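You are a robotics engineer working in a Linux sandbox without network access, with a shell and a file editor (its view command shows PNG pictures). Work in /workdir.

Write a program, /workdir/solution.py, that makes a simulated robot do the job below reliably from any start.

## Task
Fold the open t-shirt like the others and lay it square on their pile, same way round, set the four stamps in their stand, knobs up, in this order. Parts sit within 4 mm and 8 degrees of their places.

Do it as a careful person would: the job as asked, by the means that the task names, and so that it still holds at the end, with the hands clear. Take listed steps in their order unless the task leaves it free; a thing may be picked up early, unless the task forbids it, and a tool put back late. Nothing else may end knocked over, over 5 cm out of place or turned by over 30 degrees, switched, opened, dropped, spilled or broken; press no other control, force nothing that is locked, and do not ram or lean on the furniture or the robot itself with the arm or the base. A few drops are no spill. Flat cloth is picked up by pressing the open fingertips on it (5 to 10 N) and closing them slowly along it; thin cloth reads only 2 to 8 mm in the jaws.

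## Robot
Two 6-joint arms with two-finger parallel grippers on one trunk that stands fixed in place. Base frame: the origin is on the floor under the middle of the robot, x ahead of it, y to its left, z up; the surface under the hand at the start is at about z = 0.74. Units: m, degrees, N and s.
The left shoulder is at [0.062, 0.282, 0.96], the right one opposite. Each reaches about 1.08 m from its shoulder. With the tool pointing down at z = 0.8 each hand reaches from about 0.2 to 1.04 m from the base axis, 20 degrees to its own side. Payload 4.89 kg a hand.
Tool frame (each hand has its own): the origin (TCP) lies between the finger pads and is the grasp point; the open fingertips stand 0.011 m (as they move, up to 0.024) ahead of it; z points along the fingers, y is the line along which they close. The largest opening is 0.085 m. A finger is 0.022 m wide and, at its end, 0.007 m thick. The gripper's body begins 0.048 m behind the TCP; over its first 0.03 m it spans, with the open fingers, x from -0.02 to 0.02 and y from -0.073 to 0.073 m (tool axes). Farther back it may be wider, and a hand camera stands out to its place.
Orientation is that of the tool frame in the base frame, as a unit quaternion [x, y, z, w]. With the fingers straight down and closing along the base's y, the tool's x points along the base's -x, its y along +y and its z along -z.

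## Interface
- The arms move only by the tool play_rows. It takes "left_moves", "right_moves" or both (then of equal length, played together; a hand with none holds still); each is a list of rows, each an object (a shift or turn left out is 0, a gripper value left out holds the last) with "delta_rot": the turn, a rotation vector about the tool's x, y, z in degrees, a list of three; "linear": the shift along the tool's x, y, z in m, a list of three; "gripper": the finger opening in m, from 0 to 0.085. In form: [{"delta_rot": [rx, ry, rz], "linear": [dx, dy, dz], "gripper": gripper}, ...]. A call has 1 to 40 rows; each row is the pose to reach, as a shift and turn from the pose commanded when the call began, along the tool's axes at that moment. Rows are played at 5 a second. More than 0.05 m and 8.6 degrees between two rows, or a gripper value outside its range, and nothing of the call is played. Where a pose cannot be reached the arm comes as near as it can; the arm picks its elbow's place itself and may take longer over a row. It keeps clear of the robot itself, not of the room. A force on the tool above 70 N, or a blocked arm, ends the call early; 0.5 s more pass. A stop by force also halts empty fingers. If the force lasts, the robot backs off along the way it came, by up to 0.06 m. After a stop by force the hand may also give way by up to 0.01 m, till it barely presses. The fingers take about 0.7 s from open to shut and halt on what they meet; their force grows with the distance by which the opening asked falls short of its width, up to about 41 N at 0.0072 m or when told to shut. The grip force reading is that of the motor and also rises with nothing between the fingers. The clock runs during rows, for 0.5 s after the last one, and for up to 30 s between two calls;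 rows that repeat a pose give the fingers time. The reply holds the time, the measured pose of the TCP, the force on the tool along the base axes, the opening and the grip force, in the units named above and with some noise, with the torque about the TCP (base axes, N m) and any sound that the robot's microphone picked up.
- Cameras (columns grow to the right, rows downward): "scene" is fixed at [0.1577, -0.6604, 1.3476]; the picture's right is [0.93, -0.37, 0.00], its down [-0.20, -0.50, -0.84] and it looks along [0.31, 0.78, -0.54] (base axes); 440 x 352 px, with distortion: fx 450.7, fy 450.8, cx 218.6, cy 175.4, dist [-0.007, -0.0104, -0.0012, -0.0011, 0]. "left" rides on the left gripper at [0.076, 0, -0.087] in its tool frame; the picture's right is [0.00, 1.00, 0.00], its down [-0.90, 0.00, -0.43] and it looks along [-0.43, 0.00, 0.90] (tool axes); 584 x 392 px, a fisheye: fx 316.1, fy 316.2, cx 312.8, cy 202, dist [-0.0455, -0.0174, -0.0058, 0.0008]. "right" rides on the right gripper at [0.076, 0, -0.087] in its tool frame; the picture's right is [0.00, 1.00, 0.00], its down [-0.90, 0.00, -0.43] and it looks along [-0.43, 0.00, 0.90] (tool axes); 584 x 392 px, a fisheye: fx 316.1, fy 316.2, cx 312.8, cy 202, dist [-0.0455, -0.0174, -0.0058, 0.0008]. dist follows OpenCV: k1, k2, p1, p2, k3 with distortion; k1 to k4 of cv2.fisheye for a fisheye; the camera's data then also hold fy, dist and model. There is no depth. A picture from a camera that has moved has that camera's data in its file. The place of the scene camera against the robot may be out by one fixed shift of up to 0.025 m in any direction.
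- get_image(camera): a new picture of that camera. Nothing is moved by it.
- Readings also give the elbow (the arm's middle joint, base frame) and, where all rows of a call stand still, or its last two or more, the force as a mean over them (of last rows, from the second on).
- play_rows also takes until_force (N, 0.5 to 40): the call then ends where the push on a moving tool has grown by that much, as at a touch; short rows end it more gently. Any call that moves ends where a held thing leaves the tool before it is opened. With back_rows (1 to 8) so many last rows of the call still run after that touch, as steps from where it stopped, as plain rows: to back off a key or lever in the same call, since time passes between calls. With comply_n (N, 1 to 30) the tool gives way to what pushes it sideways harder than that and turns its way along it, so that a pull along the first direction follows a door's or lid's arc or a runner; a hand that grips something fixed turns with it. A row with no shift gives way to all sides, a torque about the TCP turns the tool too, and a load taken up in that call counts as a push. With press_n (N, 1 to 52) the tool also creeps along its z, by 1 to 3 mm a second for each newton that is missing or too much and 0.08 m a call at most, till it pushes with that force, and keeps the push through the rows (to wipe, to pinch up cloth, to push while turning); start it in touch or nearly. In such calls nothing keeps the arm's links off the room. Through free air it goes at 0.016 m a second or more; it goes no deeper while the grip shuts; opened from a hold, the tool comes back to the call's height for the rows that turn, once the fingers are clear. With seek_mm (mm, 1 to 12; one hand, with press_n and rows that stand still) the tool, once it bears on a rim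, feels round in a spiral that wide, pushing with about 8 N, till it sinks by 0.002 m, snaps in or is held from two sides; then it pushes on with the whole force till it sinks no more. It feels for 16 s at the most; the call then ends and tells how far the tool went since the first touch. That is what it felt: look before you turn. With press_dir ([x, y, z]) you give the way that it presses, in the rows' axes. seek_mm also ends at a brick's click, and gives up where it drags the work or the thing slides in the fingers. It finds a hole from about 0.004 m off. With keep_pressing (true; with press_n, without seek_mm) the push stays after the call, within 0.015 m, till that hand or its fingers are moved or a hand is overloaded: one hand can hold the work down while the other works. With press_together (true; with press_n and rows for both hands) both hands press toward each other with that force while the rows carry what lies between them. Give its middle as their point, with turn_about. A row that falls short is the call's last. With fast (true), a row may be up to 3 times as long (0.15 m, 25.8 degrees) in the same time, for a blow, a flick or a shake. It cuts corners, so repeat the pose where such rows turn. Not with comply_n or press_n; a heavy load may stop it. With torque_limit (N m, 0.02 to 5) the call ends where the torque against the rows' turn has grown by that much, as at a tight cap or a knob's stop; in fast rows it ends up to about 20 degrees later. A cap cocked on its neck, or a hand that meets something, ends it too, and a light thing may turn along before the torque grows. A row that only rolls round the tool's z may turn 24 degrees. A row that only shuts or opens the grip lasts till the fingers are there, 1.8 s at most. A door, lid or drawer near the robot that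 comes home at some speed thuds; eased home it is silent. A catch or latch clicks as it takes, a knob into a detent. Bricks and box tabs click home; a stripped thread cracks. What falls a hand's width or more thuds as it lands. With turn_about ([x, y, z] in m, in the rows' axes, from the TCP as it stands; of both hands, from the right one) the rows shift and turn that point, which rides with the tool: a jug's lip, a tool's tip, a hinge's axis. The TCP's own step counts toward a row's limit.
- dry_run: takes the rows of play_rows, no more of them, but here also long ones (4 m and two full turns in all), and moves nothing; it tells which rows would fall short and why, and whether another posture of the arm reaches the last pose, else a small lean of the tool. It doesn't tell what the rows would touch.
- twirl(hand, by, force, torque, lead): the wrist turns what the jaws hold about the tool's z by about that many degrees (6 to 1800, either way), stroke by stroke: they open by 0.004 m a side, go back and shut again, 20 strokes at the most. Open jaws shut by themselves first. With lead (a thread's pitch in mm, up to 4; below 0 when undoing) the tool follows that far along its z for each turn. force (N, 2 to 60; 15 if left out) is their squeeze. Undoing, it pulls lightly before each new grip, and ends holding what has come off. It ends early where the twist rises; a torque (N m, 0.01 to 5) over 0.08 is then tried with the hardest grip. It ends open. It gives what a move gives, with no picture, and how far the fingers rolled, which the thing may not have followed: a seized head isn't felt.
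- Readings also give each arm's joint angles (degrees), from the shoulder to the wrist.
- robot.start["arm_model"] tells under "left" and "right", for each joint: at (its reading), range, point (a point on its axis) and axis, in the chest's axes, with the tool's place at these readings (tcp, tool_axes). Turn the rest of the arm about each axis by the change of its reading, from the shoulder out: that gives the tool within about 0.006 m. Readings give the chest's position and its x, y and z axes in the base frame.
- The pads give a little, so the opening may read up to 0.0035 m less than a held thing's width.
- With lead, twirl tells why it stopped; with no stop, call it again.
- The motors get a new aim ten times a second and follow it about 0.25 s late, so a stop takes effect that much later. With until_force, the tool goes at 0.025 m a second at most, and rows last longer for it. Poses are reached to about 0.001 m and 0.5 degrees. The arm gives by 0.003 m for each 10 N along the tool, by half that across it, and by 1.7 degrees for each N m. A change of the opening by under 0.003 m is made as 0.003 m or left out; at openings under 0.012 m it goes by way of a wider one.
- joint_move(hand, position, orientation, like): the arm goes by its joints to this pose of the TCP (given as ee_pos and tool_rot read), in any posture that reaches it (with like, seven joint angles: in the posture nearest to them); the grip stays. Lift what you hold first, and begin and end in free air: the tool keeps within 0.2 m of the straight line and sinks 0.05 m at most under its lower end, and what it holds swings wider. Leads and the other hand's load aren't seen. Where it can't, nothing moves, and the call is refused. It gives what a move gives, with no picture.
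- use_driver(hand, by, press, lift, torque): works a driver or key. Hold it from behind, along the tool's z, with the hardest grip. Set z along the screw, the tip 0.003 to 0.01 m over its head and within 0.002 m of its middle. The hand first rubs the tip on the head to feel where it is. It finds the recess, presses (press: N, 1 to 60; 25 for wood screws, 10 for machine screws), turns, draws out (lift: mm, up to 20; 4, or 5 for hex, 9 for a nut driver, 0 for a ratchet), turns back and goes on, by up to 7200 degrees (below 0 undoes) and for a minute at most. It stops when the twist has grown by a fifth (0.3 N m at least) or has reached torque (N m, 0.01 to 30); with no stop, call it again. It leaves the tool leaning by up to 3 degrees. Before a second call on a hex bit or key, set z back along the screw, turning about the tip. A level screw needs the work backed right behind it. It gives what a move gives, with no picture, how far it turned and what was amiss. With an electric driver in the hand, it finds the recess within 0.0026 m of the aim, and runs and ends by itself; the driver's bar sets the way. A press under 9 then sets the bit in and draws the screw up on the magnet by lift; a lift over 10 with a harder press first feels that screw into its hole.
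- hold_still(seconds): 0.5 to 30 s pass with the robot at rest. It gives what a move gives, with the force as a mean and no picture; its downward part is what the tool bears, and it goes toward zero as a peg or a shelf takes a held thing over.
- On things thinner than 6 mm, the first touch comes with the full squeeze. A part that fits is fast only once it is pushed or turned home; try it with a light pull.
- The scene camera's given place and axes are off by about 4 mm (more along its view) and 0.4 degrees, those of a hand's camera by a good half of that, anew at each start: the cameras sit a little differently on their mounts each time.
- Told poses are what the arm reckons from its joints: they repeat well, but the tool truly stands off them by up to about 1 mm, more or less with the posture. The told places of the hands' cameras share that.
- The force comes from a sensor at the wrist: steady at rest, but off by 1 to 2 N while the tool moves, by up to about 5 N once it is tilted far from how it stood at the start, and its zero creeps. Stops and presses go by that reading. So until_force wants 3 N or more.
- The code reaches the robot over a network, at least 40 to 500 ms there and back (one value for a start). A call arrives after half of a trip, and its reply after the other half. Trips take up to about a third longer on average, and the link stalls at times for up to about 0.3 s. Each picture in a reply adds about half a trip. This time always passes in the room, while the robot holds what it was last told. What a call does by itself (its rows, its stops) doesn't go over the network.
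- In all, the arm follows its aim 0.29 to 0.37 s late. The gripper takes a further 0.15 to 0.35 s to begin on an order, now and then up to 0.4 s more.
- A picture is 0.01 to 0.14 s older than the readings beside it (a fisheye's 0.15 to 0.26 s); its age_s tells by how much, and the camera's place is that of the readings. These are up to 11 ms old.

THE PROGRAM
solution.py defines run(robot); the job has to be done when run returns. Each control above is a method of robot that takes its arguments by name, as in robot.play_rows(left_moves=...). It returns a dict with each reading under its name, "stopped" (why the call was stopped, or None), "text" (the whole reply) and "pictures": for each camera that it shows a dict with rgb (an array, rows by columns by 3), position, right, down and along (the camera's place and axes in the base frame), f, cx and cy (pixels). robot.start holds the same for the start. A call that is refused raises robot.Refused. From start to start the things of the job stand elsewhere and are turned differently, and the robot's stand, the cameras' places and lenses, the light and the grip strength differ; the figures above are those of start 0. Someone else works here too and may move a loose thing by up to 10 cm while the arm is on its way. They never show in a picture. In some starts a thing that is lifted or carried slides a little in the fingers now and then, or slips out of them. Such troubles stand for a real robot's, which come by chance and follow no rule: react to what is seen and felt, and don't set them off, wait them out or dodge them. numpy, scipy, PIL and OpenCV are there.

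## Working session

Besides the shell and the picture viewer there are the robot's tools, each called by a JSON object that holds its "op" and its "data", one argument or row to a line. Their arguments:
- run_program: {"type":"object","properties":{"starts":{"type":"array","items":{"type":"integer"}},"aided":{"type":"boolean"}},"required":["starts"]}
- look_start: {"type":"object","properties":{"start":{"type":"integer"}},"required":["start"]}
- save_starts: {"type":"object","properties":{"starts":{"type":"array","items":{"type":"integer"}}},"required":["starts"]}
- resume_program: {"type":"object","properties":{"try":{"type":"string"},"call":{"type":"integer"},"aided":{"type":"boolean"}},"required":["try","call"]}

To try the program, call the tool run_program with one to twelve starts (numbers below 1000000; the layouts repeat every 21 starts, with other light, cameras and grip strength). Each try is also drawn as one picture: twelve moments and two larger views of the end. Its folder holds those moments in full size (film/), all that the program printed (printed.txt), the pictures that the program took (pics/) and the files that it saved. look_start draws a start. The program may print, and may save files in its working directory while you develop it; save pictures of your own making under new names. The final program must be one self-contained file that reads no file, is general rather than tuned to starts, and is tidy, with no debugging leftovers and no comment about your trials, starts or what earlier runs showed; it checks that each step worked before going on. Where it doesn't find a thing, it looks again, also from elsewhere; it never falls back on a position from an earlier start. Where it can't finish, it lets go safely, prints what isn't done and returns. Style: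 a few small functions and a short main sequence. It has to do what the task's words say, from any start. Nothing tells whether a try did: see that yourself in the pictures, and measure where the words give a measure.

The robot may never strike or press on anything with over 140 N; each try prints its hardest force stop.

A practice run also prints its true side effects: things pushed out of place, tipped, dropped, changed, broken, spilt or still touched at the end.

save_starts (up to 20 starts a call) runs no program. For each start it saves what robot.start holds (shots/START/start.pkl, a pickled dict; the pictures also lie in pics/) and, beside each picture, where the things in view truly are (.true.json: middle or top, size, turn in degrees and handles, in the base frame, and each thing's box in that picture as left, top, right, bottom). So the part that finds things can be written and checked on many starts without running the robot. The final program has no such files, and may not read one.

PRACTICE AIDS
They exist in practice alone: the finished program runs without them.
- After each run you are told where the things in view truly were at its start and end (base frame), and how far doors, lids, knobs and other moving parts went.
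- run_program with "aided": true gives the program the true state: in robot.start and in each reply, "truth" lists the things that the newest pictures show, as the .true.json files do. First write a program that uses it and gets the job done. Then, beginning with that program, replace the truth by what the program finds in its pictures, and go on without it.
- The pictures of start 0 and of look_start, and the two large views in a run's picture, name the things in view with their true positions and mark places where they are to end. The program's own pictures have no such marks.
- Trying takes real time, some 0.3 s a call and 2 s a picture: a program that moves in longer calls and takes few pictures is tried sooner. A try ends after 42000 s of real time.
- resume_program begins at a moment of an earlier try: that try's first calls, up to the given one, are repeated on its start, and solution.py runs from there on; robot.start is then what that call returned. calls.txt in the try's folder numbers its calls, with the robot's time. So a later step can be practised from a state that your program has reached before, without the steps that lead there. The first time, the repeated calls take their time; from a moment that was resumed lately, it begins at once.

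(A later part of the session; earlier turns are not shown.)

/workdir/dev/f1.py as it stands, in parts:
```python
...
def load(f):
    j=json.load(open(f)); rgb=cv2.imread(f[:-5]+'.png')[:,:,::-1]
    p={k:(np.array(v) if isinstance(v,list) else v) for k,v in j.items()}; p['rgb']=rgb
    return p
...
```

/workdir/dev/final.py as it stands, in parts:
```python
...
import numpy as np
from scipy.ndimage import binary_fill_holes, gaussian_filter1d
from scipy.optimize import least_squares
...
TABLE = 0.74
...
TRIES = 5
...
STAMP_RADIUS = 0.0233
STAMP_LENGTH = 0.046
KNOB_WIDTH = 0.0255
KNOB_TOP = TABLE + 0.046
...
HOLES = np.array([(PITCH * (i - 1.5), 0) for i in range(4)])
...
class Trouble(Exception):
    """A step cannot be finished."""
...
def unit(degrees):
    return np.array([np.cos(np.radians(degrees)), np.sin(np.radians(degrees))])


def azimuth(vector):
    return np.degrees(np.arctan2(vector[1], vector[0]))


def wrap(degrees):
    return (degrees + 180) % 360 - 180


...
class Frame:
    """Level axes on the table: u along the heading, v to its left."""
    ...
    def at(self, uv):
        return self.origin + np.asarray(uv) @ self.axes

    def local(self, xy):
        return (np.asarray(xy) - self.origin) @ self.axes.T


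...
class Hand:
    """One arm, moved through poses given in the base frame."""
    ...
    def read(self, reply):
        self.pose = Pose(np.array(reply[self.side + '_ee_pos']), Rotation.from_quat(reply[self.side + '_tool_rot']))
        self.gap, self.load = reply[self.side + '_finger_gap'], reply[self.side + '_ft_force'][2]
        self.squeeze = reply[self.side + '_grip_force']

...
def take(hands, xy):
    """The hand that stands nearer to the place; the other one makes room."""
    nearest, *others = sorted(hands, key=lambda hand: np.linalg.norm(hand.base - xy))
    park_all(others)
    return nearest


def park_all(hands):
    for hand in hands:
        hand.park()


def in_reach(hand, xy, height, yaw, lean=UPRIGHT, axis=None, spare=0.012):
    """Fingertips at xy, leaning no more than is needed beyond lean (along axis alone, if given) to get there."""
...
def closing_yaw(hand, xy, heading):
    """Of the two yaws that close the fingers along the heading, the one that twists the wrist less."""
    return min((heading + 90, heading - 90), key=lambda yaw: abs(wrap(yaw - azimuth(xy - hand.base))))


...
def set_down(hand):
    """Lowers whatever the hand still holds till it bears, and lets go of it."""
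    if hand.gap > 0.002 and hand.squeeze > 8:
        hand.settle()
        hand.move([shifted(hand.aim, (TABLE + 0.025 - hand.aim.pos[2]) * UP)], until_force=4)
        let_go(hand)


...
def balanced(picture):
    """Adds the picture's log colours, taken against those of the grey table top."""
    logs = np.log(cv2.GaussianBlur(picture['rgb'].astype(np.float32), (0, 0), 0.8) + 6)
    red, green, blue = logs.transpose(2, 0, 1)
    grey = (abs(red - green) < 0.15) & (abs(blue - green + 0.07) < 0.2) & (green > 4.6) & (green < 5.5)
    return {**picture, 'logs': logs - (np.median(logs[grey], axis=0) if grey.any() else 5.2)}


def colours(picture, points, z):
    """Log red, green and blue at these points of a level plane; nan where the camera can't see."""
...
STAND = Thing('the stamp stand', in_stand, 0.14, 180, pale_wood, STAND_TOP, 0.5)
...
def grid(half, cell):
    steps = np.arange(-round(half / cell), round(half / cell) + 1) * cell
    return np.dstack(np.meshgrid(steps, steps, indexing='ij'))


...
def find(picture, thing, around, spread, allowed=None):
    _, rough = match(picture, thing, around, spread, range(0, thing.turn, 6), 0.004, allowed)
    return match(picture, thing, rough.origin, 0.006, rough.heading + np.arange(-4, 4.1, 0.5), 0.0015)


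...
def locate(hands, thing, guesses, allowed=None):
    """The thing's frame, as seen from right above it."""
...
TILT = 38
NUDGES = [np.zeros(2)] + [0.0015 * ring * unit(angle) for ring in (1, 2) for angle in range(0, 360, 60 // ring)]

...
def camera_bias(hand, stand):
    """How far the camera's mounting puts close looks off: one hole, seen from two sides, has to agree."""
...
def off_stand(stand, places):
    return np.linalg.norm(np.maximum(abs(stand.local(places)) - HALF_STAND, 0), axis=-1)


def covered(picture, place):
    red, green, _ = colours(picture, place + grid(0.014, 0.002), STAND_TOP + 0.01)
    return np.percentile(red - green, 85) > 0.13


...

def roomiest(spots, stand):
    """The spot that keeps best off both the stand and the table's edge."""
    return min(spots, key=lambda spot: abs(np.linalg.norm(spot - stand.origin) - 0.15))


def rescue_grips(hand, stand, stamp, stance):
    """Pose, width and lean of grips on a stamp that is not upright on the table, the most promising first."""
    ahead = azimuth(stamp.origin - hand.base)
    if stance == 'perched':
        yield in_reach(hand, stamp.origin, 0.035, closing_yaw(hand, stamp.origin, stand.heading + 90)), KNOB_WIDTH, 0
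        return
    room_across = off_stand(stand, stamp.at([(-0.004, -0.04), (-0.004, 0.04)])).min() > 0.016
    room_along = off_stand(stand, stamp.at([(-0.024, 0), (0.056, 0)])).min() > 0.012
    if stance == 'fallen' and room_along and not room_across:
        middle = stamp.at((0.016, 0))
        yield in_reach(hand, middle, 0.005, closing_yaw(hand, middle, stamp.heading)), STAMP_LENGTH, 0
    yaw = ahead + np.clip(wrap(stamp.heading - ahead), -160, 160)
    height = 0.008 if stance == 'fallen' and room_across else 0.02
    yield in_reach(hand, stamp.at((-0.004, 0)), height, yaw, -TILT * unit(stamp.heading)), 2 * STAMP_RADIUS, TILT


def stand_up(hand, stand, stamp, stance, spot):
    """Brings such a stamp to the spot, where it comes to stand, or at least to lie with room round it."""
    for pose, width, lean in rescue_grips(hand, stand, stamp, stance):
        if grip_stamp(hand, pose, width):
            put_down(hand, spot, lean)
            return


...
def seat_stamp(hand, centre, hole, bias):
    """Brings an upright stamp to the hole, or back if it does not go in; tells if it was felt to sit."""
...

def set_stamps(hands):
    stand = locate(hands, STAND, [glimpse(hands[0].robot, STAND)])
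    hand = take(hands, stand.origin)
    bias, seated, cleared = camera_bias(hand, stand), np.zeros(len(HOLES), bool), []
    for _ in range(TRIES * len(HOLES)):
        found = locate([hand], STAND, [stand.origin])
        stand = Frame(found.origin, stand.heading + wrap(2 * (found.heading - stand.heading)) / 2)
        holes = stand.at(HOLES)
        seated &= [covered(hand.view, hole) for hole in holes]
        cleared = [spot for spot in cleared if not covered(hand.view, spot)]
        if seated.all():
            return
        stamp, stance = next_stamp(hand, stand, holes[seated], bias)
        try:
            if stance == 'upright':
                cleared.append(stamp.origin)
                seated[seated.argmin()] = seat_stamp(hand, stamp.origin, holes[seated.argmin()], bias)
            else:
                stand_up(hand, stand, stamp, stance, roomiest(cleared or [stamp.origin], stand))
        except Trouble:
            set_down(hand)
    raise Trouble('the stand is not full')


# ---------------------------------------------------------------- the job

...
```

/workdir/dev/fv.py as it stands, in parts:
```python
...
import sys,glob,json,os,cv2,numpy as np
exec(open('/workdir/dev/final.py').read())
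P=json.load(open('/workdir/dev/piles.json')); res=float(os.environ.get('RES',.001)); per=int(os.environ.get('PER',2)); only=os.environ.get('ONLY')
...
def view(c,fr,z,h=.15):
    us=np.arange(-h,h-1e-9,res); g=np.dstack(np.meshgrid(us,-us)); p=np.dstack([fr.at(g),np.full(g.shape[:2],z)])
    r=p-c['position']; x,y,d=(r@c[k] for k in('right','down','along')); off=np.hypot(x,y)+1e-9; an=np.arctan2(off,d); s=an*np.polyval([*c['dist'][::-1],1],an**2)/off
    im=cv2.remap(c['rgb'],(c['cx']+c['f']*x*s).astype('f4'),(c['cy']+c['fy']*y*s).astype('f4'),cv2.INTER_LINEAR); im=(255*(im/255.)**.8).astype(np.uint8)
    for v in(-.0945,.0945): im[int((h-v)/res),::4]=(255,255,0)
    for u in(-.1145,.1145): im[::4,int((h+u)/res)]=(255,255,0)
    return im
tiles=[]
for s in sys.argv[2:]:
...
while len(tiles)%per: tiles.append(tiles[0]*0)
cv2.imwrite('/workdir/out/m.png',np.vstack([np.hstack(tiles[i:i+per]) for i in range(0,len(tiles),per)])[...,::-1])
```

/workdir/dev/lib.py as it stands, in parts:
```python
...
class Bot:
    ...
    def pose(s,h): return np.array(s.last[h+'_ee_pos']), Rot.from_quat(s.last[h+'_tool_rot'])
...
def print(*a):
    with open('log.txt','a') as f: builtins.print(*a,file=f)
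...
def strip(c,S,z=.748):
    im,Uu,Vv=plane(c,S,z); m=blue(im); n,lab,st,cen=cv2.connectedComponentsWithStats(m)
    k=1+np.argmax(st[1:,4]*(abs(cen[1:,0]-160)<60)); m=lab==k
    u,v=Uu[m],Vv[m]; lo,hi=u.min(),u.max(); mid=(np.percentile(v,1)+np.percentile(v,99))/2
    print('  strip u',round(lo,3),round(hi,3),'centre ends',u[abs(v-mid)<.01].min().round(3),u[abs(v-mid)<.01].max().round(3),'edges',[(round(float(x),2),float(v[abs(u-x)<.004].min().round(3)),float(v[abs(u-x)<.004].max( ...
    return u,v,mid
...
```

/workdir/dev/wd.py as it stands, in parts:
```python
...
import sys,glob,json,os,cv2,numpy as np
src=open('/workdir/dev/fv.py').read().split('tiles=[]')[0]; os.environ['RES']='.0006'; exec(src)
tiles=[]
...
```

```bash
cd /workdir && python3 - <<'E'
s=open('dev/final.py').read()
old=s[s.index('def rescue_grips('):s.index('def stand_up(')]
new='''def rescue_grips(hand, stand, stamp, stance):
    """Pose, width and lean of grips on a stamp that is not upright on the table: by its knob, ends or foot."""
    def room(*places):
        return off_stand(stand, stamp.at(places)).min()

    if stance == 'perched':
        yield in_reach(hand, stamp.origin, 0.035, closing_yaw(hand, stamp.origin, stand.heading + 90)), KNOB_WIDTH, 0
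        return
    if stance == 'fallen' and room((0, 0)) < 0.033 and room((-0.024, 0), (0.056, 0)) > 0.012:
        middle = stamp.at((0.016, 0))
        yield in_reach(hand, middle, 0.005, closing_yaw(hand, middle, stamp.heading)), STAMP_LENGTH, 0
    ahead = azimuth(stamp.origin - hand.base)
    yaw = ahead + np.clip(wrap(stamp.heading - ahead), -160, 160)
    height = 0.008 if stance == 'fallen' and room((-0.004, -0.04), (-0.004, 0.04)) > 0.016 else 0.02
    yield in_reach(hand, stamp.at((-0.004, 0)), height, yaw, -TILT * unit(stamp.heading)), 2 * STAMP_RADIUS, TILT


'''
s=s.replace(old,new).replace("STAMP_LENGTH = 0.046\n","STAMP_LENGTH = 0.048\n")
open('dev/final.py','w').write(s)
E
awk 'length>120' dev/final.py; diff dev/final_046.py dev/final.py; cat > dev/p1.py <<'E'


# ---- dev: prints only
_grip, _next, _smooth = grip_stamp, next_stamp, smooth_sleeve
def grip_stamp(hand, pose, width):
    ok = _grip(hand, pose, width)
    if not ok or width > .03: print('   grip', ok, width, round(pose.pos[2], 3))
    return ok
def next_stamp(hand, stand, taken, bias):
    stamp, stance = _next(hand, stand, taken, bias)
    print(len(taken), stance, stand.local(stamp.origin).round(3), round(wrap(stamp.heading - stand.heading)))
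    return stamp, stance
def smooth_sleeve(hand, *a):
    print('rebite', hand.gap); _smooth(hand, *a)
E
cat dev/final.py dev/p1.py > solution.py; for d in runs/046_* runs/047_*; do python3 - $d <<'E'
import sys,glob,json,os
d=sys.argv[1]
C=sorted((int(os.path.basename(f).split('_')[0]),json.load(open(f))['position'][2]) for f in glob.glob(d+'/pics/*.json') if '000_' not in f)
i0=[i for i,c in enumerate(C) if c[1]<1.0][0]-1
print(d[5:],'shirt pics',i0,'stamp pics',len(C)-i0, ''.join('H' if c[1]>1 else 'c' for c in C[i0:]))
E
done
```

```text
26a27
> STAMP_LENGTH = 0.048
684a686,687
> # A fallen stamp rights itself once it is turned up by twice this angle.
> TILT = 38
797,799c800,804
< def stand_up(hand, stand, stamp, stance, spot):
<     """Stands a perched or fallen stamp on the table at the spot; an upturned one it lays on its side there."""
<     ahead = azimuth(stamp.origin - hand.base)
---
> def rescue_grips(hand, stand, stamp, stance):
>     """Pose, width and lean of grips on a stamp that is not upright on the table: by its knob, ends or foot."""
>     def room(*places):
>         return off_stand(stand, stamp.at(places)).min()
> 
801,808c806,822
<         lean, width = 0, KNOB_WIDTH
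<         pose = in_reach(hand, stamp.origin, 0.035, closing_yaw(hand, stamp.origin, stand.heading + 90))
<     else:
<         lean, width, yaw = 38, 2 * STAMP_RADIUS, ahead + np.clip(wrap(stamp.heading - ahead), -160, 160)
<         height = 0.022 if stance == 'upturned' or off_stand(stand, stamp.origin) < 0.005 else 0.008
<         pose = in_reach(hand, stamp.at((-0.004, 0)), height, yaw, -lean * unit(stamp.heading))
<     if grip_stamp(hand, pose, width):
<         put_down(hand, spot, lean)
---
>         yield in_reach(hand, stamp.origin, 0.035, closing_yaw(hand, stamp.origin, stand.heading + 90)), KNOB_WIDTH, 0
>         return
>     if stance == 'fallen' and room((0, 0)) < 0.033 and room((-0.024, 0), (0.056, 0)) > 0.012:
>         middle = stamp.at((0.016, 0))
>         yield in_reach(hand, middle, 0.005, closing_yaw(hand, middle, stamp.heading)), STAMP_LENGTH, 0
>     ahead = azimuth(stamp.origin - hand.base)
>     yaw = ahead + np.clip(wrap(stamp.heading - ahead), -160, 160)
>     height = 0.008 if stance == 'fallen' and room((-0.004, -0.04), (-0.004, 0.04)) > 0.016 else 0.02
>     yield in_reach(hand, stamp.at((-0.004, 0)), height, yaw, -TILT * unit(stamp.heading)), 2 * STAMP_RADIUS, TILT
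> 
> 
> def stand_up(hand, stand, stamp, stance, spot):
>     """Brings such a stamp to the spot, where it comes to stand, or at least to lie with room round it."""
>     for pose, width, lean in rescue_grips(hand, stand, stamp, stance):
>         if grip_stamp(hand, pose, width):
>             put_down(hand, spot, lean)
>             return
046_start178 shirt pics 16 stamp pics 18 HccHccHccHccHHHccH
046_start179 shirt pics 15 stamp pics 21 HccHcHccHHccHHccHHccH
046_start180 shirt pics 16 stamp pics 18 HccHccHccHccHHHccH
046_start181 shirt pics 16 stamp pics 16 HccHccHccHccHccH
046_start182 shirt pics 15 stamp pics 18 HccHccHccHccHHHccH
046_start183 shirt pics 16 stamp pics 18 HccHccHccHHccHHccH
046_start184 shirt pics 15 stamp pics 17 HccHccHccHccHHccH
046_start185 shirt pics 15 stamp pics 20 HccHccHccHcHccHHHccH
046_start186 shirt pics 15 stamp pics 18 HccHccHccHHccHHccH
046_start187 shirt pics 15 stamp pics 17 HccHccHccHccHHccH
046_start188 shirt pics 15 stamp pics 17 HccHccHccHccHHccH
046_start189 shirt pics 17 stamp pics 18 HccHccHccHHccHHccH
047_start164 shirt pics 15 stamp pics 18 HccHccHccHccHHHccH
047_start190 shirt pics 15 stamp pics 18 HccHccHccHccHHHccH
047_start191 shirt pics 15 stamp pics 44 HccHccHcHcHcHcHcHcHcHcHcHcHcHcHcHcHcHcHcHcHc
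047_start192 shirt pics 16 stamp pics 16 HccHccHccHccHccH
047_start193 shirt pics 15 stamp pics 18 HccHccHccHccHHHccH
047_start194 shirt pics 15 stamp pics 18 HccHccHccHccHHHccH
047_start195 shirt pics 17 stamp pics 16 HccHccHccHccHccH
047_start196 shirt pics 16 stamp pics 19 HccHccHccHHccHHHccH
047_start197 shirt pics 16 stamp pics 18 HccHccHccHHccHHccH
047_start198 shirt pics 15 stamp pics 16 HccHccHccHccHccH
047_start208 shirt pics 15 stamp pics 17 HccHccHccHccHHccH
047_start209 shirt pics 16 stamp pics 17 HccHccHccHccHHccH
```

{"op": "run_program", "data": {
  "starts": [191,156,158,165],
  "aided": true
}}

```text
start 191: the program ran to its end; ended at 325 s after 301 calls; force stops 0; side effects: none; picture: runs/049_start191/film.png
truly, at the start (base frame, m): blue t-shirt middle [0.744, 0.15, 0.742], its own corners (two of the hem, then the upper outer ends) [[0.966, 0.328, 0.742], [0.984, -0.004, 0.742], [0.642, -0.108, 0.743], [0.616, 0.396, 0.743]], the middle of its top edge [0.541, 0.139, 0.742], 100% lying open; round stamp middle [0.922, -0.083, 0.763], turned -154.0 degrees; round stamp middle [0.78, -0.139, 0.763], turned 20.0 degrees; round stamp middle [0.857, -0.17, 0.763], turned -144.0 degrees; round stamp middle [0.873, -0.365, 0.763], turned 126.0 degrees; stamp stand middle [0.685, -0.25, 0.749], turned 90.0 degrees; kit case middle [0.395, -0.21, 0.757], turned -90.0 degrees; napkin middle [0.37, 0.16, 0.741], its own corners [[0.206, 0.027, 0.741], [0.502, -0.003, 0.742], [0.528, 0.292, 0.741], [0.242, 0.322, 0.741]], 99% lying open; hexagonal resist block middle [0.5, 0.445, 0.758], turned -73.0 degrees; blue indigo pot middle [0.425, 0.445, 0.766], turned -90.0 degrees
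truly, at the end (base frame, m): blue t-shirt middle [0.755, 0.536, 0.795], its own corners (two of the hem, then the upper outer ends) [[0.784, 0.498, 0.793], [0.804, 0.547, 0.797], [0.704, 0.497, 0.797], [0.718, 0.575, 0.782]], the middle of its top edge [0.637, 0.546, 0.783], 25% lying open; round stamp middle [0.684, -0.222, 0.769], turned -157.0 degrees; round stamp middle [0.686, -0.278, 0.769], turned 12.0 degrees; round stamp middle [0.685, -0.334, 0.769], turned -153.0 degrees; round stamp middle [0.685, -0.166, 0.769], turned 144.0 degrees; red madder pot middle [0.387, 0.525, 0.766], turned -90.0 degrees; square resist block middle [0.462, 0.525, 0.758], turned -73.0 degrees; blue indigo pot middle [0.425, 0.445, 0.766], turned -90.0 degrees; purple logwood pot middle [0.312, 0.525, 0.766], turned -90.0 degrees; hexagonal resist block middle [0.5, 0.445, 0.758], turned -73.0 degrees; triangular resist block middle [0.356, 0.447, 0.758], turned -73.0 degrees; yellow weld pot middle [0.275, 0.445, 0.766], turned -90.0 degrees; folded blue t-shirt middle [0.739, 0.531, 0.771], turned 77.0 degrees; folded blue t-shirt middle [0.741, 0.53, 0.75], turned 75.0 degrees; kit case middle [0.395, -0.21, 0.757], turned -90.0 degrees
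0 upright [ 0.082 -0.176] -90
1 upright [ 0.113 -0.099] -90
2 upright [ 0.169 -0.242] -90
3 upright [-0.112 -0.192] -90

start 156: the program ran to its end; ended at 410 s after 325 calls; force stops 0; side effects: none; picture: runs/049_start156/film.png
truly, at the start (base frame, m): blue t-shirt middle [0.744, 0.25, 0.742], its own corners (two of the hem, then the upper outer ends) [[0.966, 0.428, 0.742], [0.984, 0.096, 0.742], [0.642, -0.008, 0.743], [0.616, 0.496, 0.743]], the middle of its top edge [0.541, 0.239, 0.742], 100% lying open; round stamp middle [0.874, 0.031, 0.763], turned -140.0 degrees; round stamp middle [0.849, -0.147, 0.763], turned 6.0 degrees; round stamp middle [0.84, -0.058, 0.763], turned 106.0 degrees; round stamp middle [0.955, -0.162, 0.763], turned -105.0 degrees; stamp stand middle [0.685, -0.15, 0.749], turned 90.0 degrees; kit case middle [0.395, -0.11, 0.757], turned -90.0 degrees; napkin middle [0.37, 0.26, 0.741], its own corners [[0.206, 0.127, 0.741], [0.502, 0.097, 0.742], [0.528, 0.392, 0.741], [0.242, 0.422, 0.741]], 99% lying open
truly, at the end (base frame, m): blue t-shirt middle [0.785, 0.669, 0.794], its own corners (two of the hem, then the upper outer ends) [[0.839, 0.64, 0.791], [0.833, 0.693, 0.791], [0.757, 0.612, 0.796], [0.743, 0.684, 0.782]], the middle of its top edge [0.67, 0.645, 0.783], 26% lying open; round stamp middle [0.684, -0.122, 0.769], turned -144.0 degrees; round stamp middle [0.685, -0.234, 0.769], turned 3.0 degrees; round stamp middle [0.685, -0.178, 0.769], turned 102.0 degrees; round stamp middle [0.684, -0.066, 0.769], turned -91.0 degrees; blue indigo pot middle [0.425, 0.545, 0.766], turned -90.0 degrees; hexagonal resist block middle [0.5, 0.545, 0.758], turned -73.0 degrees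; red madder pot middle [0.387, 0.625, 0.766], turned -90.0 degrees; square resist block middle [0.462, 0.625, 0.758], turned -73.0 degrees; triangular resist block middle [0.356, 0.547, 0.758], turned -73.0 degrees; purple logwood pot middle [0.312, 0.625, 0.766], turned -90.0 degrees; yellow weld pot middle [0.275, 0.545, 0.766], turned -90.0 degrees; napkin middle [0.37, 0.26, 0.741], its own corners [[0.206, 0.127, 0.741], [0.502, 0.097, 0.742], [0.528, 0.392, 0.741], [0.242, 0.422, 0.741]], 99% lying open; folded blue t-shirt middle [0.776, 0.655, 0.771], turned 98.0 degrees
0 upright [ 0.005 -0.165] -90
1 upright [ 0.094 -0.156] -90
2 upright [ 0.183 -0.19 ] -90
3 upright [-0.013 -0.271] -90

start 158: the program ran to its end; ended at 379 s after 313 calls; force stops 0; side effects: none; picture: runs/049_start158/film.png
truly, at the start (base frame, m): blue t-shirt middle [0.506, -0.25, 0.742], its own corners (two of the hem, then the upper outer ends) [[0.283, -0.428, 0.742], [0.266, -0.096, 0.742], [0.608, 0.008, 0.743], [0.634, -0.496, 0.743]], the middle of its top edge [0.709, -0.239, 0.742], 100% lying open; round stamp middle [0.33, 0.267, 0.763], turned 78.0 degrees; round stamp middle [0.392, 0.081, 0.763], turned 101.0 degrees; round stamp middle [0.371, 0.16, 0.763], turned -15.0 degrees; round stamp middle [0.44, 0.239, 0.763], turned -103.0 degrees; stamp stand middle [0.565, 0.15, 0.749], turned -90.0 degrees; napkin middle [0.88, -0.26, 0.741], its own corners [[1.044, -0.128, 0.741], [0.748, -0.097, 0.742], [0.722, -0.392, 0.741], [1.008, -0.422, 0.741]], 99% lying open; kit case middle [0.855, 0.11, 0.757], turned 90.0 degrees
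truly, at the end (base frame, m): blue t-shirt middle [0.514, -0.637, 0.794], its own corners (two of the hem, then the upper outer ends) [[0.488, -0.567, 0.791], [0.463, -0.633, 0.789], [0.555, -0.602, 0.793], [0.527, -0.68, 0.783]], the middle of its top edge [0.627, -0.672, 0.783], 27% lying open; round stamp middle [0.566, 0.233, 0.769], turned 99.0 degrees; round stamp middle [0.566, 0.065, 0.769], turned 111.0 degrees; round stamp middle [0.566, 0.178, 0.769], turned -1.0 degrees; round stamp middle [0.565, 0.122, 0.769], turned -108.0 degrees; folded blue t-shirt middle [0.524, -0.636, 0.771], turned -109.0 degrees; folded blue t-shirt middle [0.522, -0.631, 0.75], turned -111.0 degrees; hexagonal resist block middle [0.75, -0.545, 0.758], turned 107.0 degrees
0 upright [-0.068  0.172] -90
1 upright [0.09  0.125] -90
2 upright [0.011 0.195] -90
3 upright [0.118 0.235] -90
   grip False 0.0255 0.786
3 upright [0.071 0.278] -90

start 165: the program ran to its end; ended at 485 s after 456 calls; force stops 0; side effects: none; picture: runs/049_start165/film.png
truly, at the start (base frame, m): blue t-shirt middle [0.806, -0.25, 0.742], its own corners (two of the hem, then the upper outer ends) [[0.583, -0.428, 0.742], [0.566, -0.096, 0.742], [0.908, 0.008, 0.743], [0.934, -0.496, 0.743]], the middle of its top edge [1.009, -0.239, 0.742], 100% lying open; round stamp middle [0.771, 0.147, 0.763], turned -76.0 degrees; round stamp middle [0.657, 0.232, 0.763], turned -23.0 degrees; round stamp middle [0.722, 0.048, 0.763], turned -4.0 degrees; round stamp middle [0.6, 0.093, 0.763], turned -89.0 degrees; stamp stand middle [0.865, 0.15, 0.749], turned -90.0 degrees
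truly, at the end (base frame, m): blue t-shirt middle [0.825, -0.656, 0.794], its own corners (two of the hem, then the upper outer ends) [[0.772, -0.646, 0.791], [0.783, -0.689, 0.786], [0.833, -0.603, 0.794], [0.876, -0.698, 0.783]], the middle of its top edge [0.924, -0.589, 0.783], 27% lying open; round stamp middle [0.865, 0.065, 0.769], turned -79.0 degrees; round stamp middle [0.864, 0.233, 0.769], turned -20.0 degrees; round stamp middle [0.865, 0.121, 0.769], turned 3.0 degrees; round stamp middle [0.864, 0.177, 0.769], turned -75.0 degrees
0 upright [-0.     0.094] -90
1 upright [-0.098  0.144] -90
   grip False 0.0255 0.786
1 upright [-0.057  0.09 ] -90
2 upright [-0.052  0.265] -90
3 upright [0.085 0.209] -90
```

```bash
cd /workdir && python3 - <<'E'
import pickle,glob
f=sorted(glob.glob('shots/*/start.pkl'))[0]; s=pickle.load(open(f,'rb')); print({k:s['arm_model'][k]['point'][0] for k in ('left','right')})
E
cat > dev/r2.py <<'E'


def glimpse(robot, thing):
    return np.array([0.685, -0.25])

def run(robot):
    robot.start.setdefault('arm_model', {'left': {'point': [[0.06, 0.28, 0]]}, 'right': {'point': [[0.06, -0.28, 0]]}})
    hands = [Hand(robot, 'left'), Hand(robot, 'right')]
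    try:
        set_stamps(hands)
    except Trouble as e:
        print('NOT DONE', e)
    park_all(hands)
E
cat dev/final.py dev/p1.py dev/r2.py > solution.py; python3 -c "import ast;ast.parse(open('solution.py').read())"
```

```text
{'left': [0.06, 0.42, 0.0], 'right': [0.06, -0.42, 0.0]}
```

{"op": "resume_program", "data": {
  "try": "047_start191",
  "call": 240
}}

```text
start 191: the program ran to its end; ended at 728 s after 393 calls; force stops 0; side effects: none; picture: runs/050_start191/film.png
truly, at the start (base frame, m): blue t-shirt middle [0.744, 0.15, 0.742], its own corners (two of the hem, then the upper outer ends) [[0.966, 0.328, 0.742], [0.984, -0.004, 0.742], [0.642, -0.108, 0.743], [0.616, 0.396, 0.743]], the middle of its top edge [0.541, 0.139, 0.742], 100% lying open; round stamp middle [0.922, -0.083, 0.763], turned -154.0 degrees; round stamp middle [0.78, -0.139, 0.763], turned 20.0 degrees; round stamp middle [0.857, -0.17, 0.763], turned -144.0 degrees; round stamp middle [0.873, -0.365, 0.763], turned 126.0 degrees; stamp stand middle [0.685, -0.25, 0.749], turned 90.0 degrees; kit case middle [0.395, -0.21, 0.757], turned -90.0 degrees; napkin middle [0.37, 0.16, 0.741], its own corners [[0.206, 0.027, 0.741], [0.502, -0.003, 0.742], [0.528, 0.292, 0.741], [0.242, 0.322, 0.741]], 99% lying open; hexagonal resist block middle [0.5, 0.445, 0.758], turned -73.0 degrees; blue indigo pot middle [0.425, 0.445, 0.766], turned -90.0 degrees
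truly, at the end (base frame, m): blue t-shirt middle [0.754, 0.525, 0.793], its own corners (two of the hem, then the upper outer ends) [[0.783, 0.458, 0.793], [0.802, 0.536, 0.788], [0.717, 0.486, 0.787], [0.72, 0.552, 0.782]], the middle of its top edge [0.635, 0.553, 0.783], 28% lying open; round stamp middle [0.922, -0.083, 0.763], turned -154.0 degrees; round stamp middle [0.739, -0.25, 0.759], turned -35.0 degrees; round stamp middle [0.641, -0.337, 0.773], turned 131.0 degrees; round stamp middle [0.873, -0.365, 0.763], turned 126.0 degrees; red madder pot middle [0.387, 0.525, 0.766], turned -90.0 degrees; square resist block middle [0.462, 0.525, 0.758], turned -73.0 degrees; blue indigo pot middle [0.425, 0.445, 0.766], turned -90.0 degrees; purple logwood pot middle [0.312, 0.525, 0.766], turned -90.0 degrees; hexagonal resist block middle [0.5, 0.445, 0.758], turned -73.0 degrees; triangular resist block middle [0.356, 0.447, 0.758], turned -73.0 degrees; yellow weld pot middle [0.275, 0.445, 0.766], turned -90.0 degrees; folded blue t-shirt middle [0.739, 0.531, 0.771], turned 77.0 degrees; folded blue t-shirt middle [0.741, 0.53, 0.75], turned 75.0 degrees; kit case middle [0.395, -0.21, 0.757], turned -90.0 degrees
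0 perched [-0.085 -0.001] -94
0 perched [-0.084 -0.003] -93
0 perched [-0.082 -0.001] -92
0 perched [-0.081 -0.001] -93
0 perched [-0.085 -0.001] -92
0 perched [-0.078  0.001] -92
0 perched [-0.084 -0.003] -90
0 perched [-0.085 -0.003] -90
0 perched [-0.081 -0.001] -90
0 perched [-0.085 -0.001] -90
0 perched [-0.083 -0.002] -88
0 perched [-0.085 -0.001] -89
0 perched [-0.078  0.001] -88
0 perched [-0.084 -0.001] -87
0 perched [-0.081 -0.002] -86
0 perched [-0.084 -0.   ] -86
0 perched [-0.082 -0.004] -84
0 perched [-0.084 -0.002] -84
0 perched [-0.083 -0.004] -84
0 perched [-0.083 -0.002] -83
NOT DONE the stand is not full
```

```bash
cd /workdir && python3 - <<'E'
s=open('dev/final.py').read()
old=s[s.index('def roomiest('):s.index('def rescue_grips(')]
new='''def bare_spot(picture, stand):
    """A place beside the stand where nothing is seen on the grey table top."""
    def clutter(place):
        red, _, blue = colours(picture, place + grid(0.045, 0.003), TABLE + 0.01)
        return max(0.2, np.percentile(np.nan_to_num(abs(red - blue), nan=0.35), 98))

    return min(stand.at(BESIDE_STAND), key=clutter)


'''
s=s.replace(old,new)
s=s.replace("NUDGES = [","BESIDE_STAND = [(u, v * side) for v in (0.13, 0.17, 0.21) for u in (0, -0.04, 0.04, -0.08, 0.08) for side in (1, -1)]\nNUDGES = [")
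old=s[s.index('def set_stamps('):s.index('# ---------------------------------------------------------------- the job')]
new='''def set_stamps(hands):
    stand = locate(hands, STAND, [glimpse(hands[0].robot, STAND)])
    hand = take(hands, stand.origin)
    bias, seated = camera_bias(hand, stand), np.zeros(len(HOLES), bool)
    for _ in range(TRIES * len(HOLES)):
        found = locate([hand], STAND, [stand.origin])
        stand = Frame(found.origin, stand.heading + wrap(2 * (found.heading - stand.heading)) / 2)
        holes, overview = stand.at(HOLES), hand.view
        seated &= [covered(overview, hole) for hole in holes]
        if seated.all():
            return
        stamp, stance = next_stamp(hand, stand, holes[seated], bias)
        try:
            if stance == 'upright':
                seated[seated.argmin()] = seat_stamp(hand, stamp.origin, holes[seated.argmin()], bias)
            else:
                stand_up(hand, stand, stamp, stance, bare_spot(overview, stand))
        except Trouble:
            set_down(hand)
    raise Trouble('the stand is not full')


'''
s=s.replace(old,new)
open('dev/final.py','w').write(s)
E
awk 'length>120' dev/final.py
cat > dev/bs.py <<'E'
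# bs.py runs... : the bare spot chosen in the first overview of each run
import sys,glob,json,os,cv2,numpy as np
os.environ['RES']='.002'; exec(open('/workdir/dev/fv.py').read().split('tiles=[]')[0])
tiles=[]
for d in sys.argv[1:]:
    C=sorted((int(os.path.basename(f).split('_')[0]),json.load(open(f))['position'],f) for f in glob.glob(d+'/pics/*.json') if '000_' not in f)
    i0=[i for i,c in enumerate(C) if c[1][2]<1.0][0]
    i=[i for i in range(i0,len(C)) if C[i][1][2]>1][int(os.environ.get('K',0))]
    pic=balanced(load(C[i][2])); sc,st=find(pic,STAND,np.array(C[i0][1][:2]),.15)
    p=st.local(bare_spot(pic,st)); im=np.ascontiguousarray(view(pic,st,.75,.28))
    cl=[np.percentile(np.nan_to_num(abs(np.subtract(*colours(pic,q+grid(.045,.003),.75)[::2])),nan=.35),98) for q in st.at(BESIDE_STAND)]
    cv2.circle(im,(int((.28+p[0])/.002),int((.28-p[1])/.002)),22,(255,0,0),2); cv2.putText(im,d[-3:]+' %.2f n%d'%(min(cl),sum(np.array(cl)<.2)),(4,18),0,.6,(255,0,0),2); tiles.append(im)
while len(tiles)%6: tiles.append(tiles[0]*0)
cv2.imwrite('/workdir/out/m.png',np.vstack([np.hstack(tiles[i:i+6]) for i in range(0,len(tiles),6)])[...,::-1])
E
python3 dev/bs.py runs/046_* runs/047_*
```

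```text
(no output)
```

View /workdir/out/m.png

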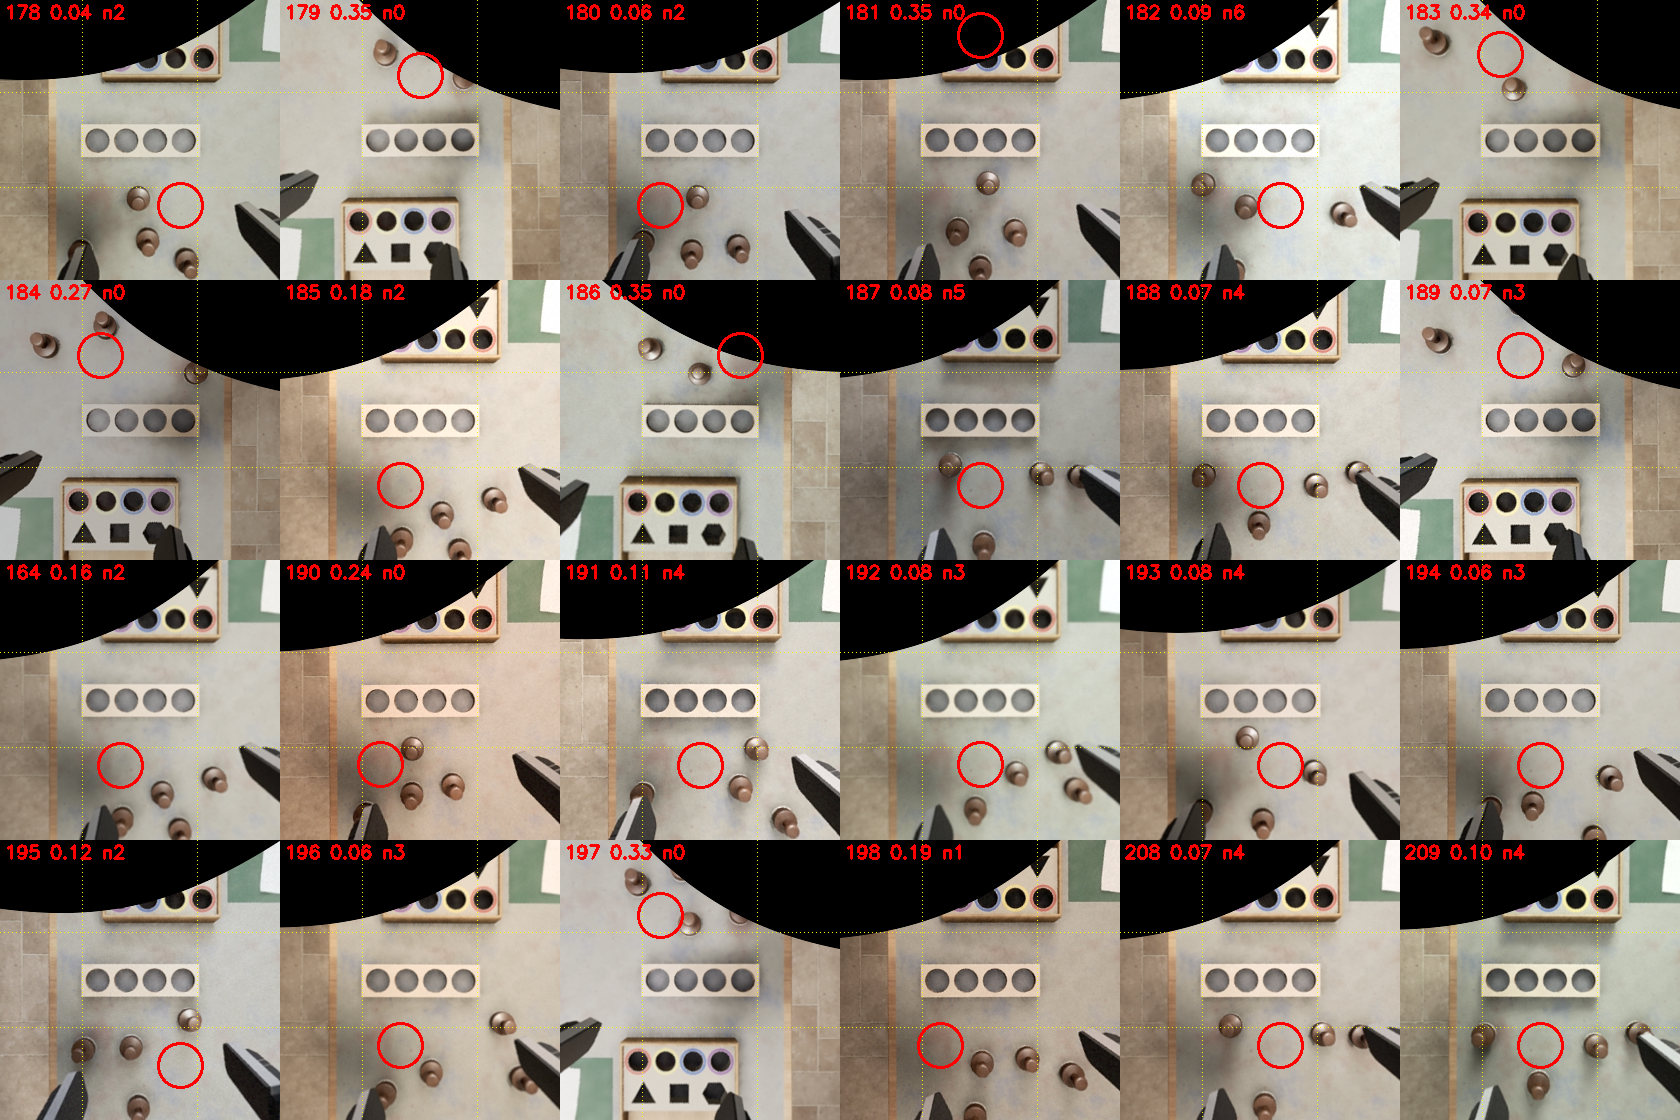

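```bash
cd /workdir && python3 - <<'E'
s=open('dev/final.py').read()
old=s[s.index('def bare_spot('):s.index('def rescue_grips(')]
new='''def bare_spot(picture, stand):
    """The place beside the stand that has the most of the bare, grey table top round it."""
    local = grid(0.28, 0.004)
    field, beside = stand.at(local), np.all(abs(local) < (0.085, 0.2), axis=2)
    red, green, blue = colours(picture, field, TABLE + 0.01)
    room = distance_transform_edt((abs(red - blue) < 0.25) & (green > -1.2) & (off_stand(stand, field) > 0))
    return field[beside][room[beside].argmax()]


'''
s=s.replace(old,new)
i=s.index("BESIDE_STAND = "); s=s[:i]+s[s.index("\n",i)+1:]
s=s.replace("import binary_fill_holes, gaussian_filter1d","import binary_fill_holes, distance_transform_edt, gaussian_filter1d")
open('dev/final.py','w').write(s)
t=open('dev/bs.py').read()
t='\n'.join(l for l in t.split('\n') if not l.strip().startswith('cl=')).replace("d[-3:]+' %.2f n%d'%(min(cl),sum(np.array(cl)<.2))","d[-3:]")
open('dev/bs.py','w').write(t)
E
K=1 python3 dev/bs.py runs/046_* runs/047_*
```

```text
(no output)
```

View /workdir/out/m.png

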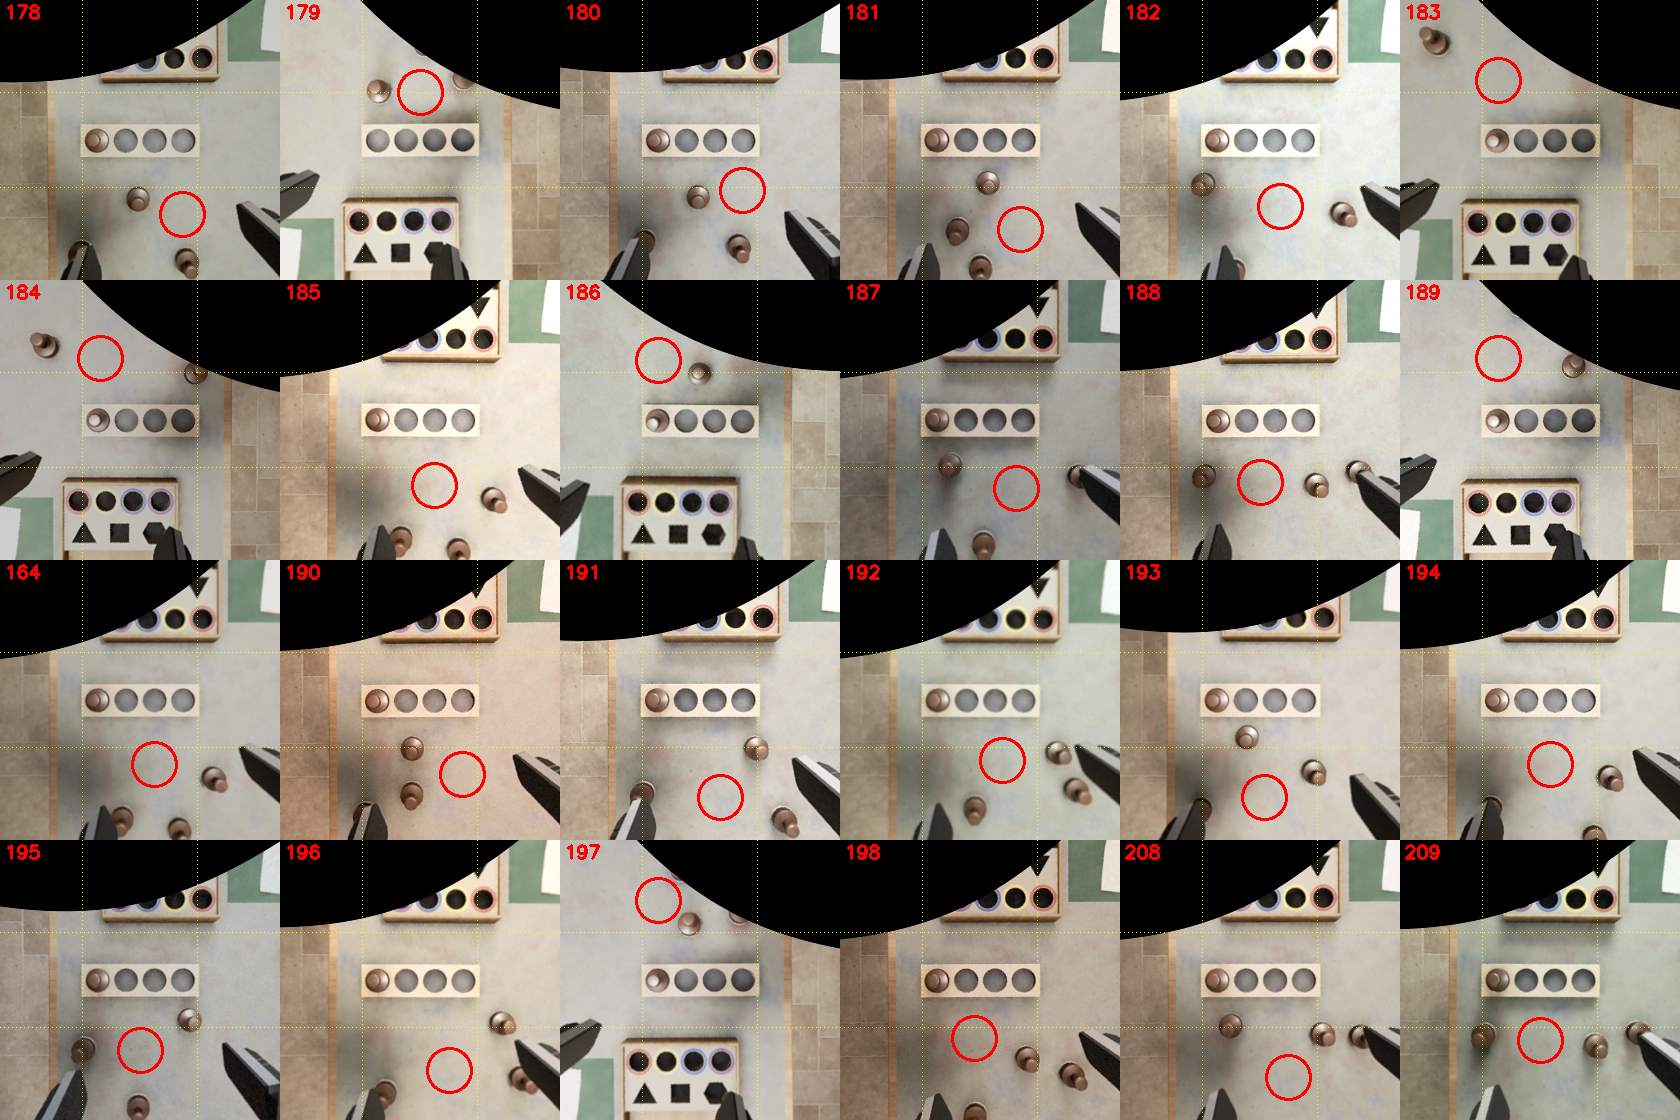

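```bash
cd /workdir && sed -i 's/0.06, 0.28, 0/0.06, 0.42, 0/; s/0.06, -0.28, 0/0.06, -0.42, 0/' dev/r2.py && cat dev/final.py dev/p1.py dev/r2.py > solution.py; python3 -c "import ast;ast.parse(open('solution.py').read())"
```

```text
(no output)
```

{"op": "resume_program", "data": {
  "try": "047_start191",
  "call": 240
}}

```text
start 191: the program ran to its end; ended at 459 s after 180 calls; force stops 0; side effects: none; picture: runs/051_start191/film.png
truly, at the start (base frame, m): blue t-shirt middle [0.744, 0.15, 0.742], its own corners (two of the hem, then the upper outer ends) [[0.966, 0.328, 0.742], [0.984, -0.004, 0.742], [0.642, -0.108, 0.743], [0.616, 0.396, 0.743]], the middle of its top edge [0.541, 0.139, 0.742], 100% lying open; round stamp middle [0.922, -0.083, 0.763], turned -154.0 degrees; round stamp middle [0.78, -0.139, 0.763], turned 20.0 degrees; round stamp middle [0.857, -0.17, 0.763], turned -144.0 degrees; round stamp middle [0.873, -0.365, 0.763], turned 126.0 degrees; stamp stand middle [0.685, -0.25, 0.749], turned 90.0 degrees; kit case middle [0.395, -0.21, 0.757], turned -90.0 degrees; napkin middle [0.37, 0.16, 0.741], its own corners [[0.206, 0.027, 0.741], [0.502, -0.003, 0.742], [0.528, 0.292, 0.741], [0.242, 0.322, 0.741]], 99% lying open; hexagonal resist block middle [0.5, 0.445, 0.758], turned -73.0 degrees; blue indigo pot middle [0.425, 0.445, 0.766], turned -90.0 degrees
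truly, at the end (base frame, m): blue t-shirt middle [0.754, 0.525, 0.793], its own corners (two of the hem, then the upper outer ends) [[0.783, 0.458, 0.793], [0.802, 0.536, 0.788], [0.717, 0.486, 0.787], [0.72, 0.552, 0.782]], the middle of its top edge [0.635, 0.553, 0.783], 28% lying open; round stamp middle [0.682, -0.279, 0.769], turned -163.0 degrees; round stamp middle [0.685, -0.167, 0.769], turned -156.0 degrees; round stamp middle [0.681, -0.336, 0.769], turned 124.0 degrees; round stamp middle [0.684, -0.224, 0.769], turned 137.0 degrees; red madder pot middle [0.387, 0.525, 0.766], turned -90.0 degrees; square resist block middle [0.462, 0.525, 0.758], turned -73.0 degrees; blue indigo pot middle [0.425, 0.445, 0.766], turned -90.0 degrees; purple logwood pot middle [0.312, 0.525, 0.766], turned -90.0 degrees; hexagonal resist block middle [0.5, 0.445, 0.758], turned -73.0 degrees; triangular resist block middle [0.356, 0.447, 0.758], turned -73.0 degrees; yellow weld pot middle [0.275, 0.445, 0.766], turned -90.0 degrees; folded blue t-shirt middle [0.739, 0.531, 0.771], turned 77.0 degrees; folded blue t-shirt middle [0.741, 0.53, 0.75], turned 75.0 degrees; kit case middle [0.395, -0.21, 0.757], turned -90.0 degrees
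0 perched [-0.085 -0.001] -94
0 fallen [ 0.011 -0.062] 167
   grip True 0.048 0.768
0 upright [ 0.048 -0.188] -89
1 upright [ 0.175 -0.241] -89
2 upright [-0.108 -0.196] -89
3 fallen [-0.078 -0.099] 179
   grip True 0.0466 0.773
3 upright [ 0.033 -0.16 ] -89
```

```bash
cd /workdir && cat dev/final.py dev/h2.py > solution.py; python3 -c "import ast;ast.parse(open('solution.py').read())"
```

```text
(no output)
```

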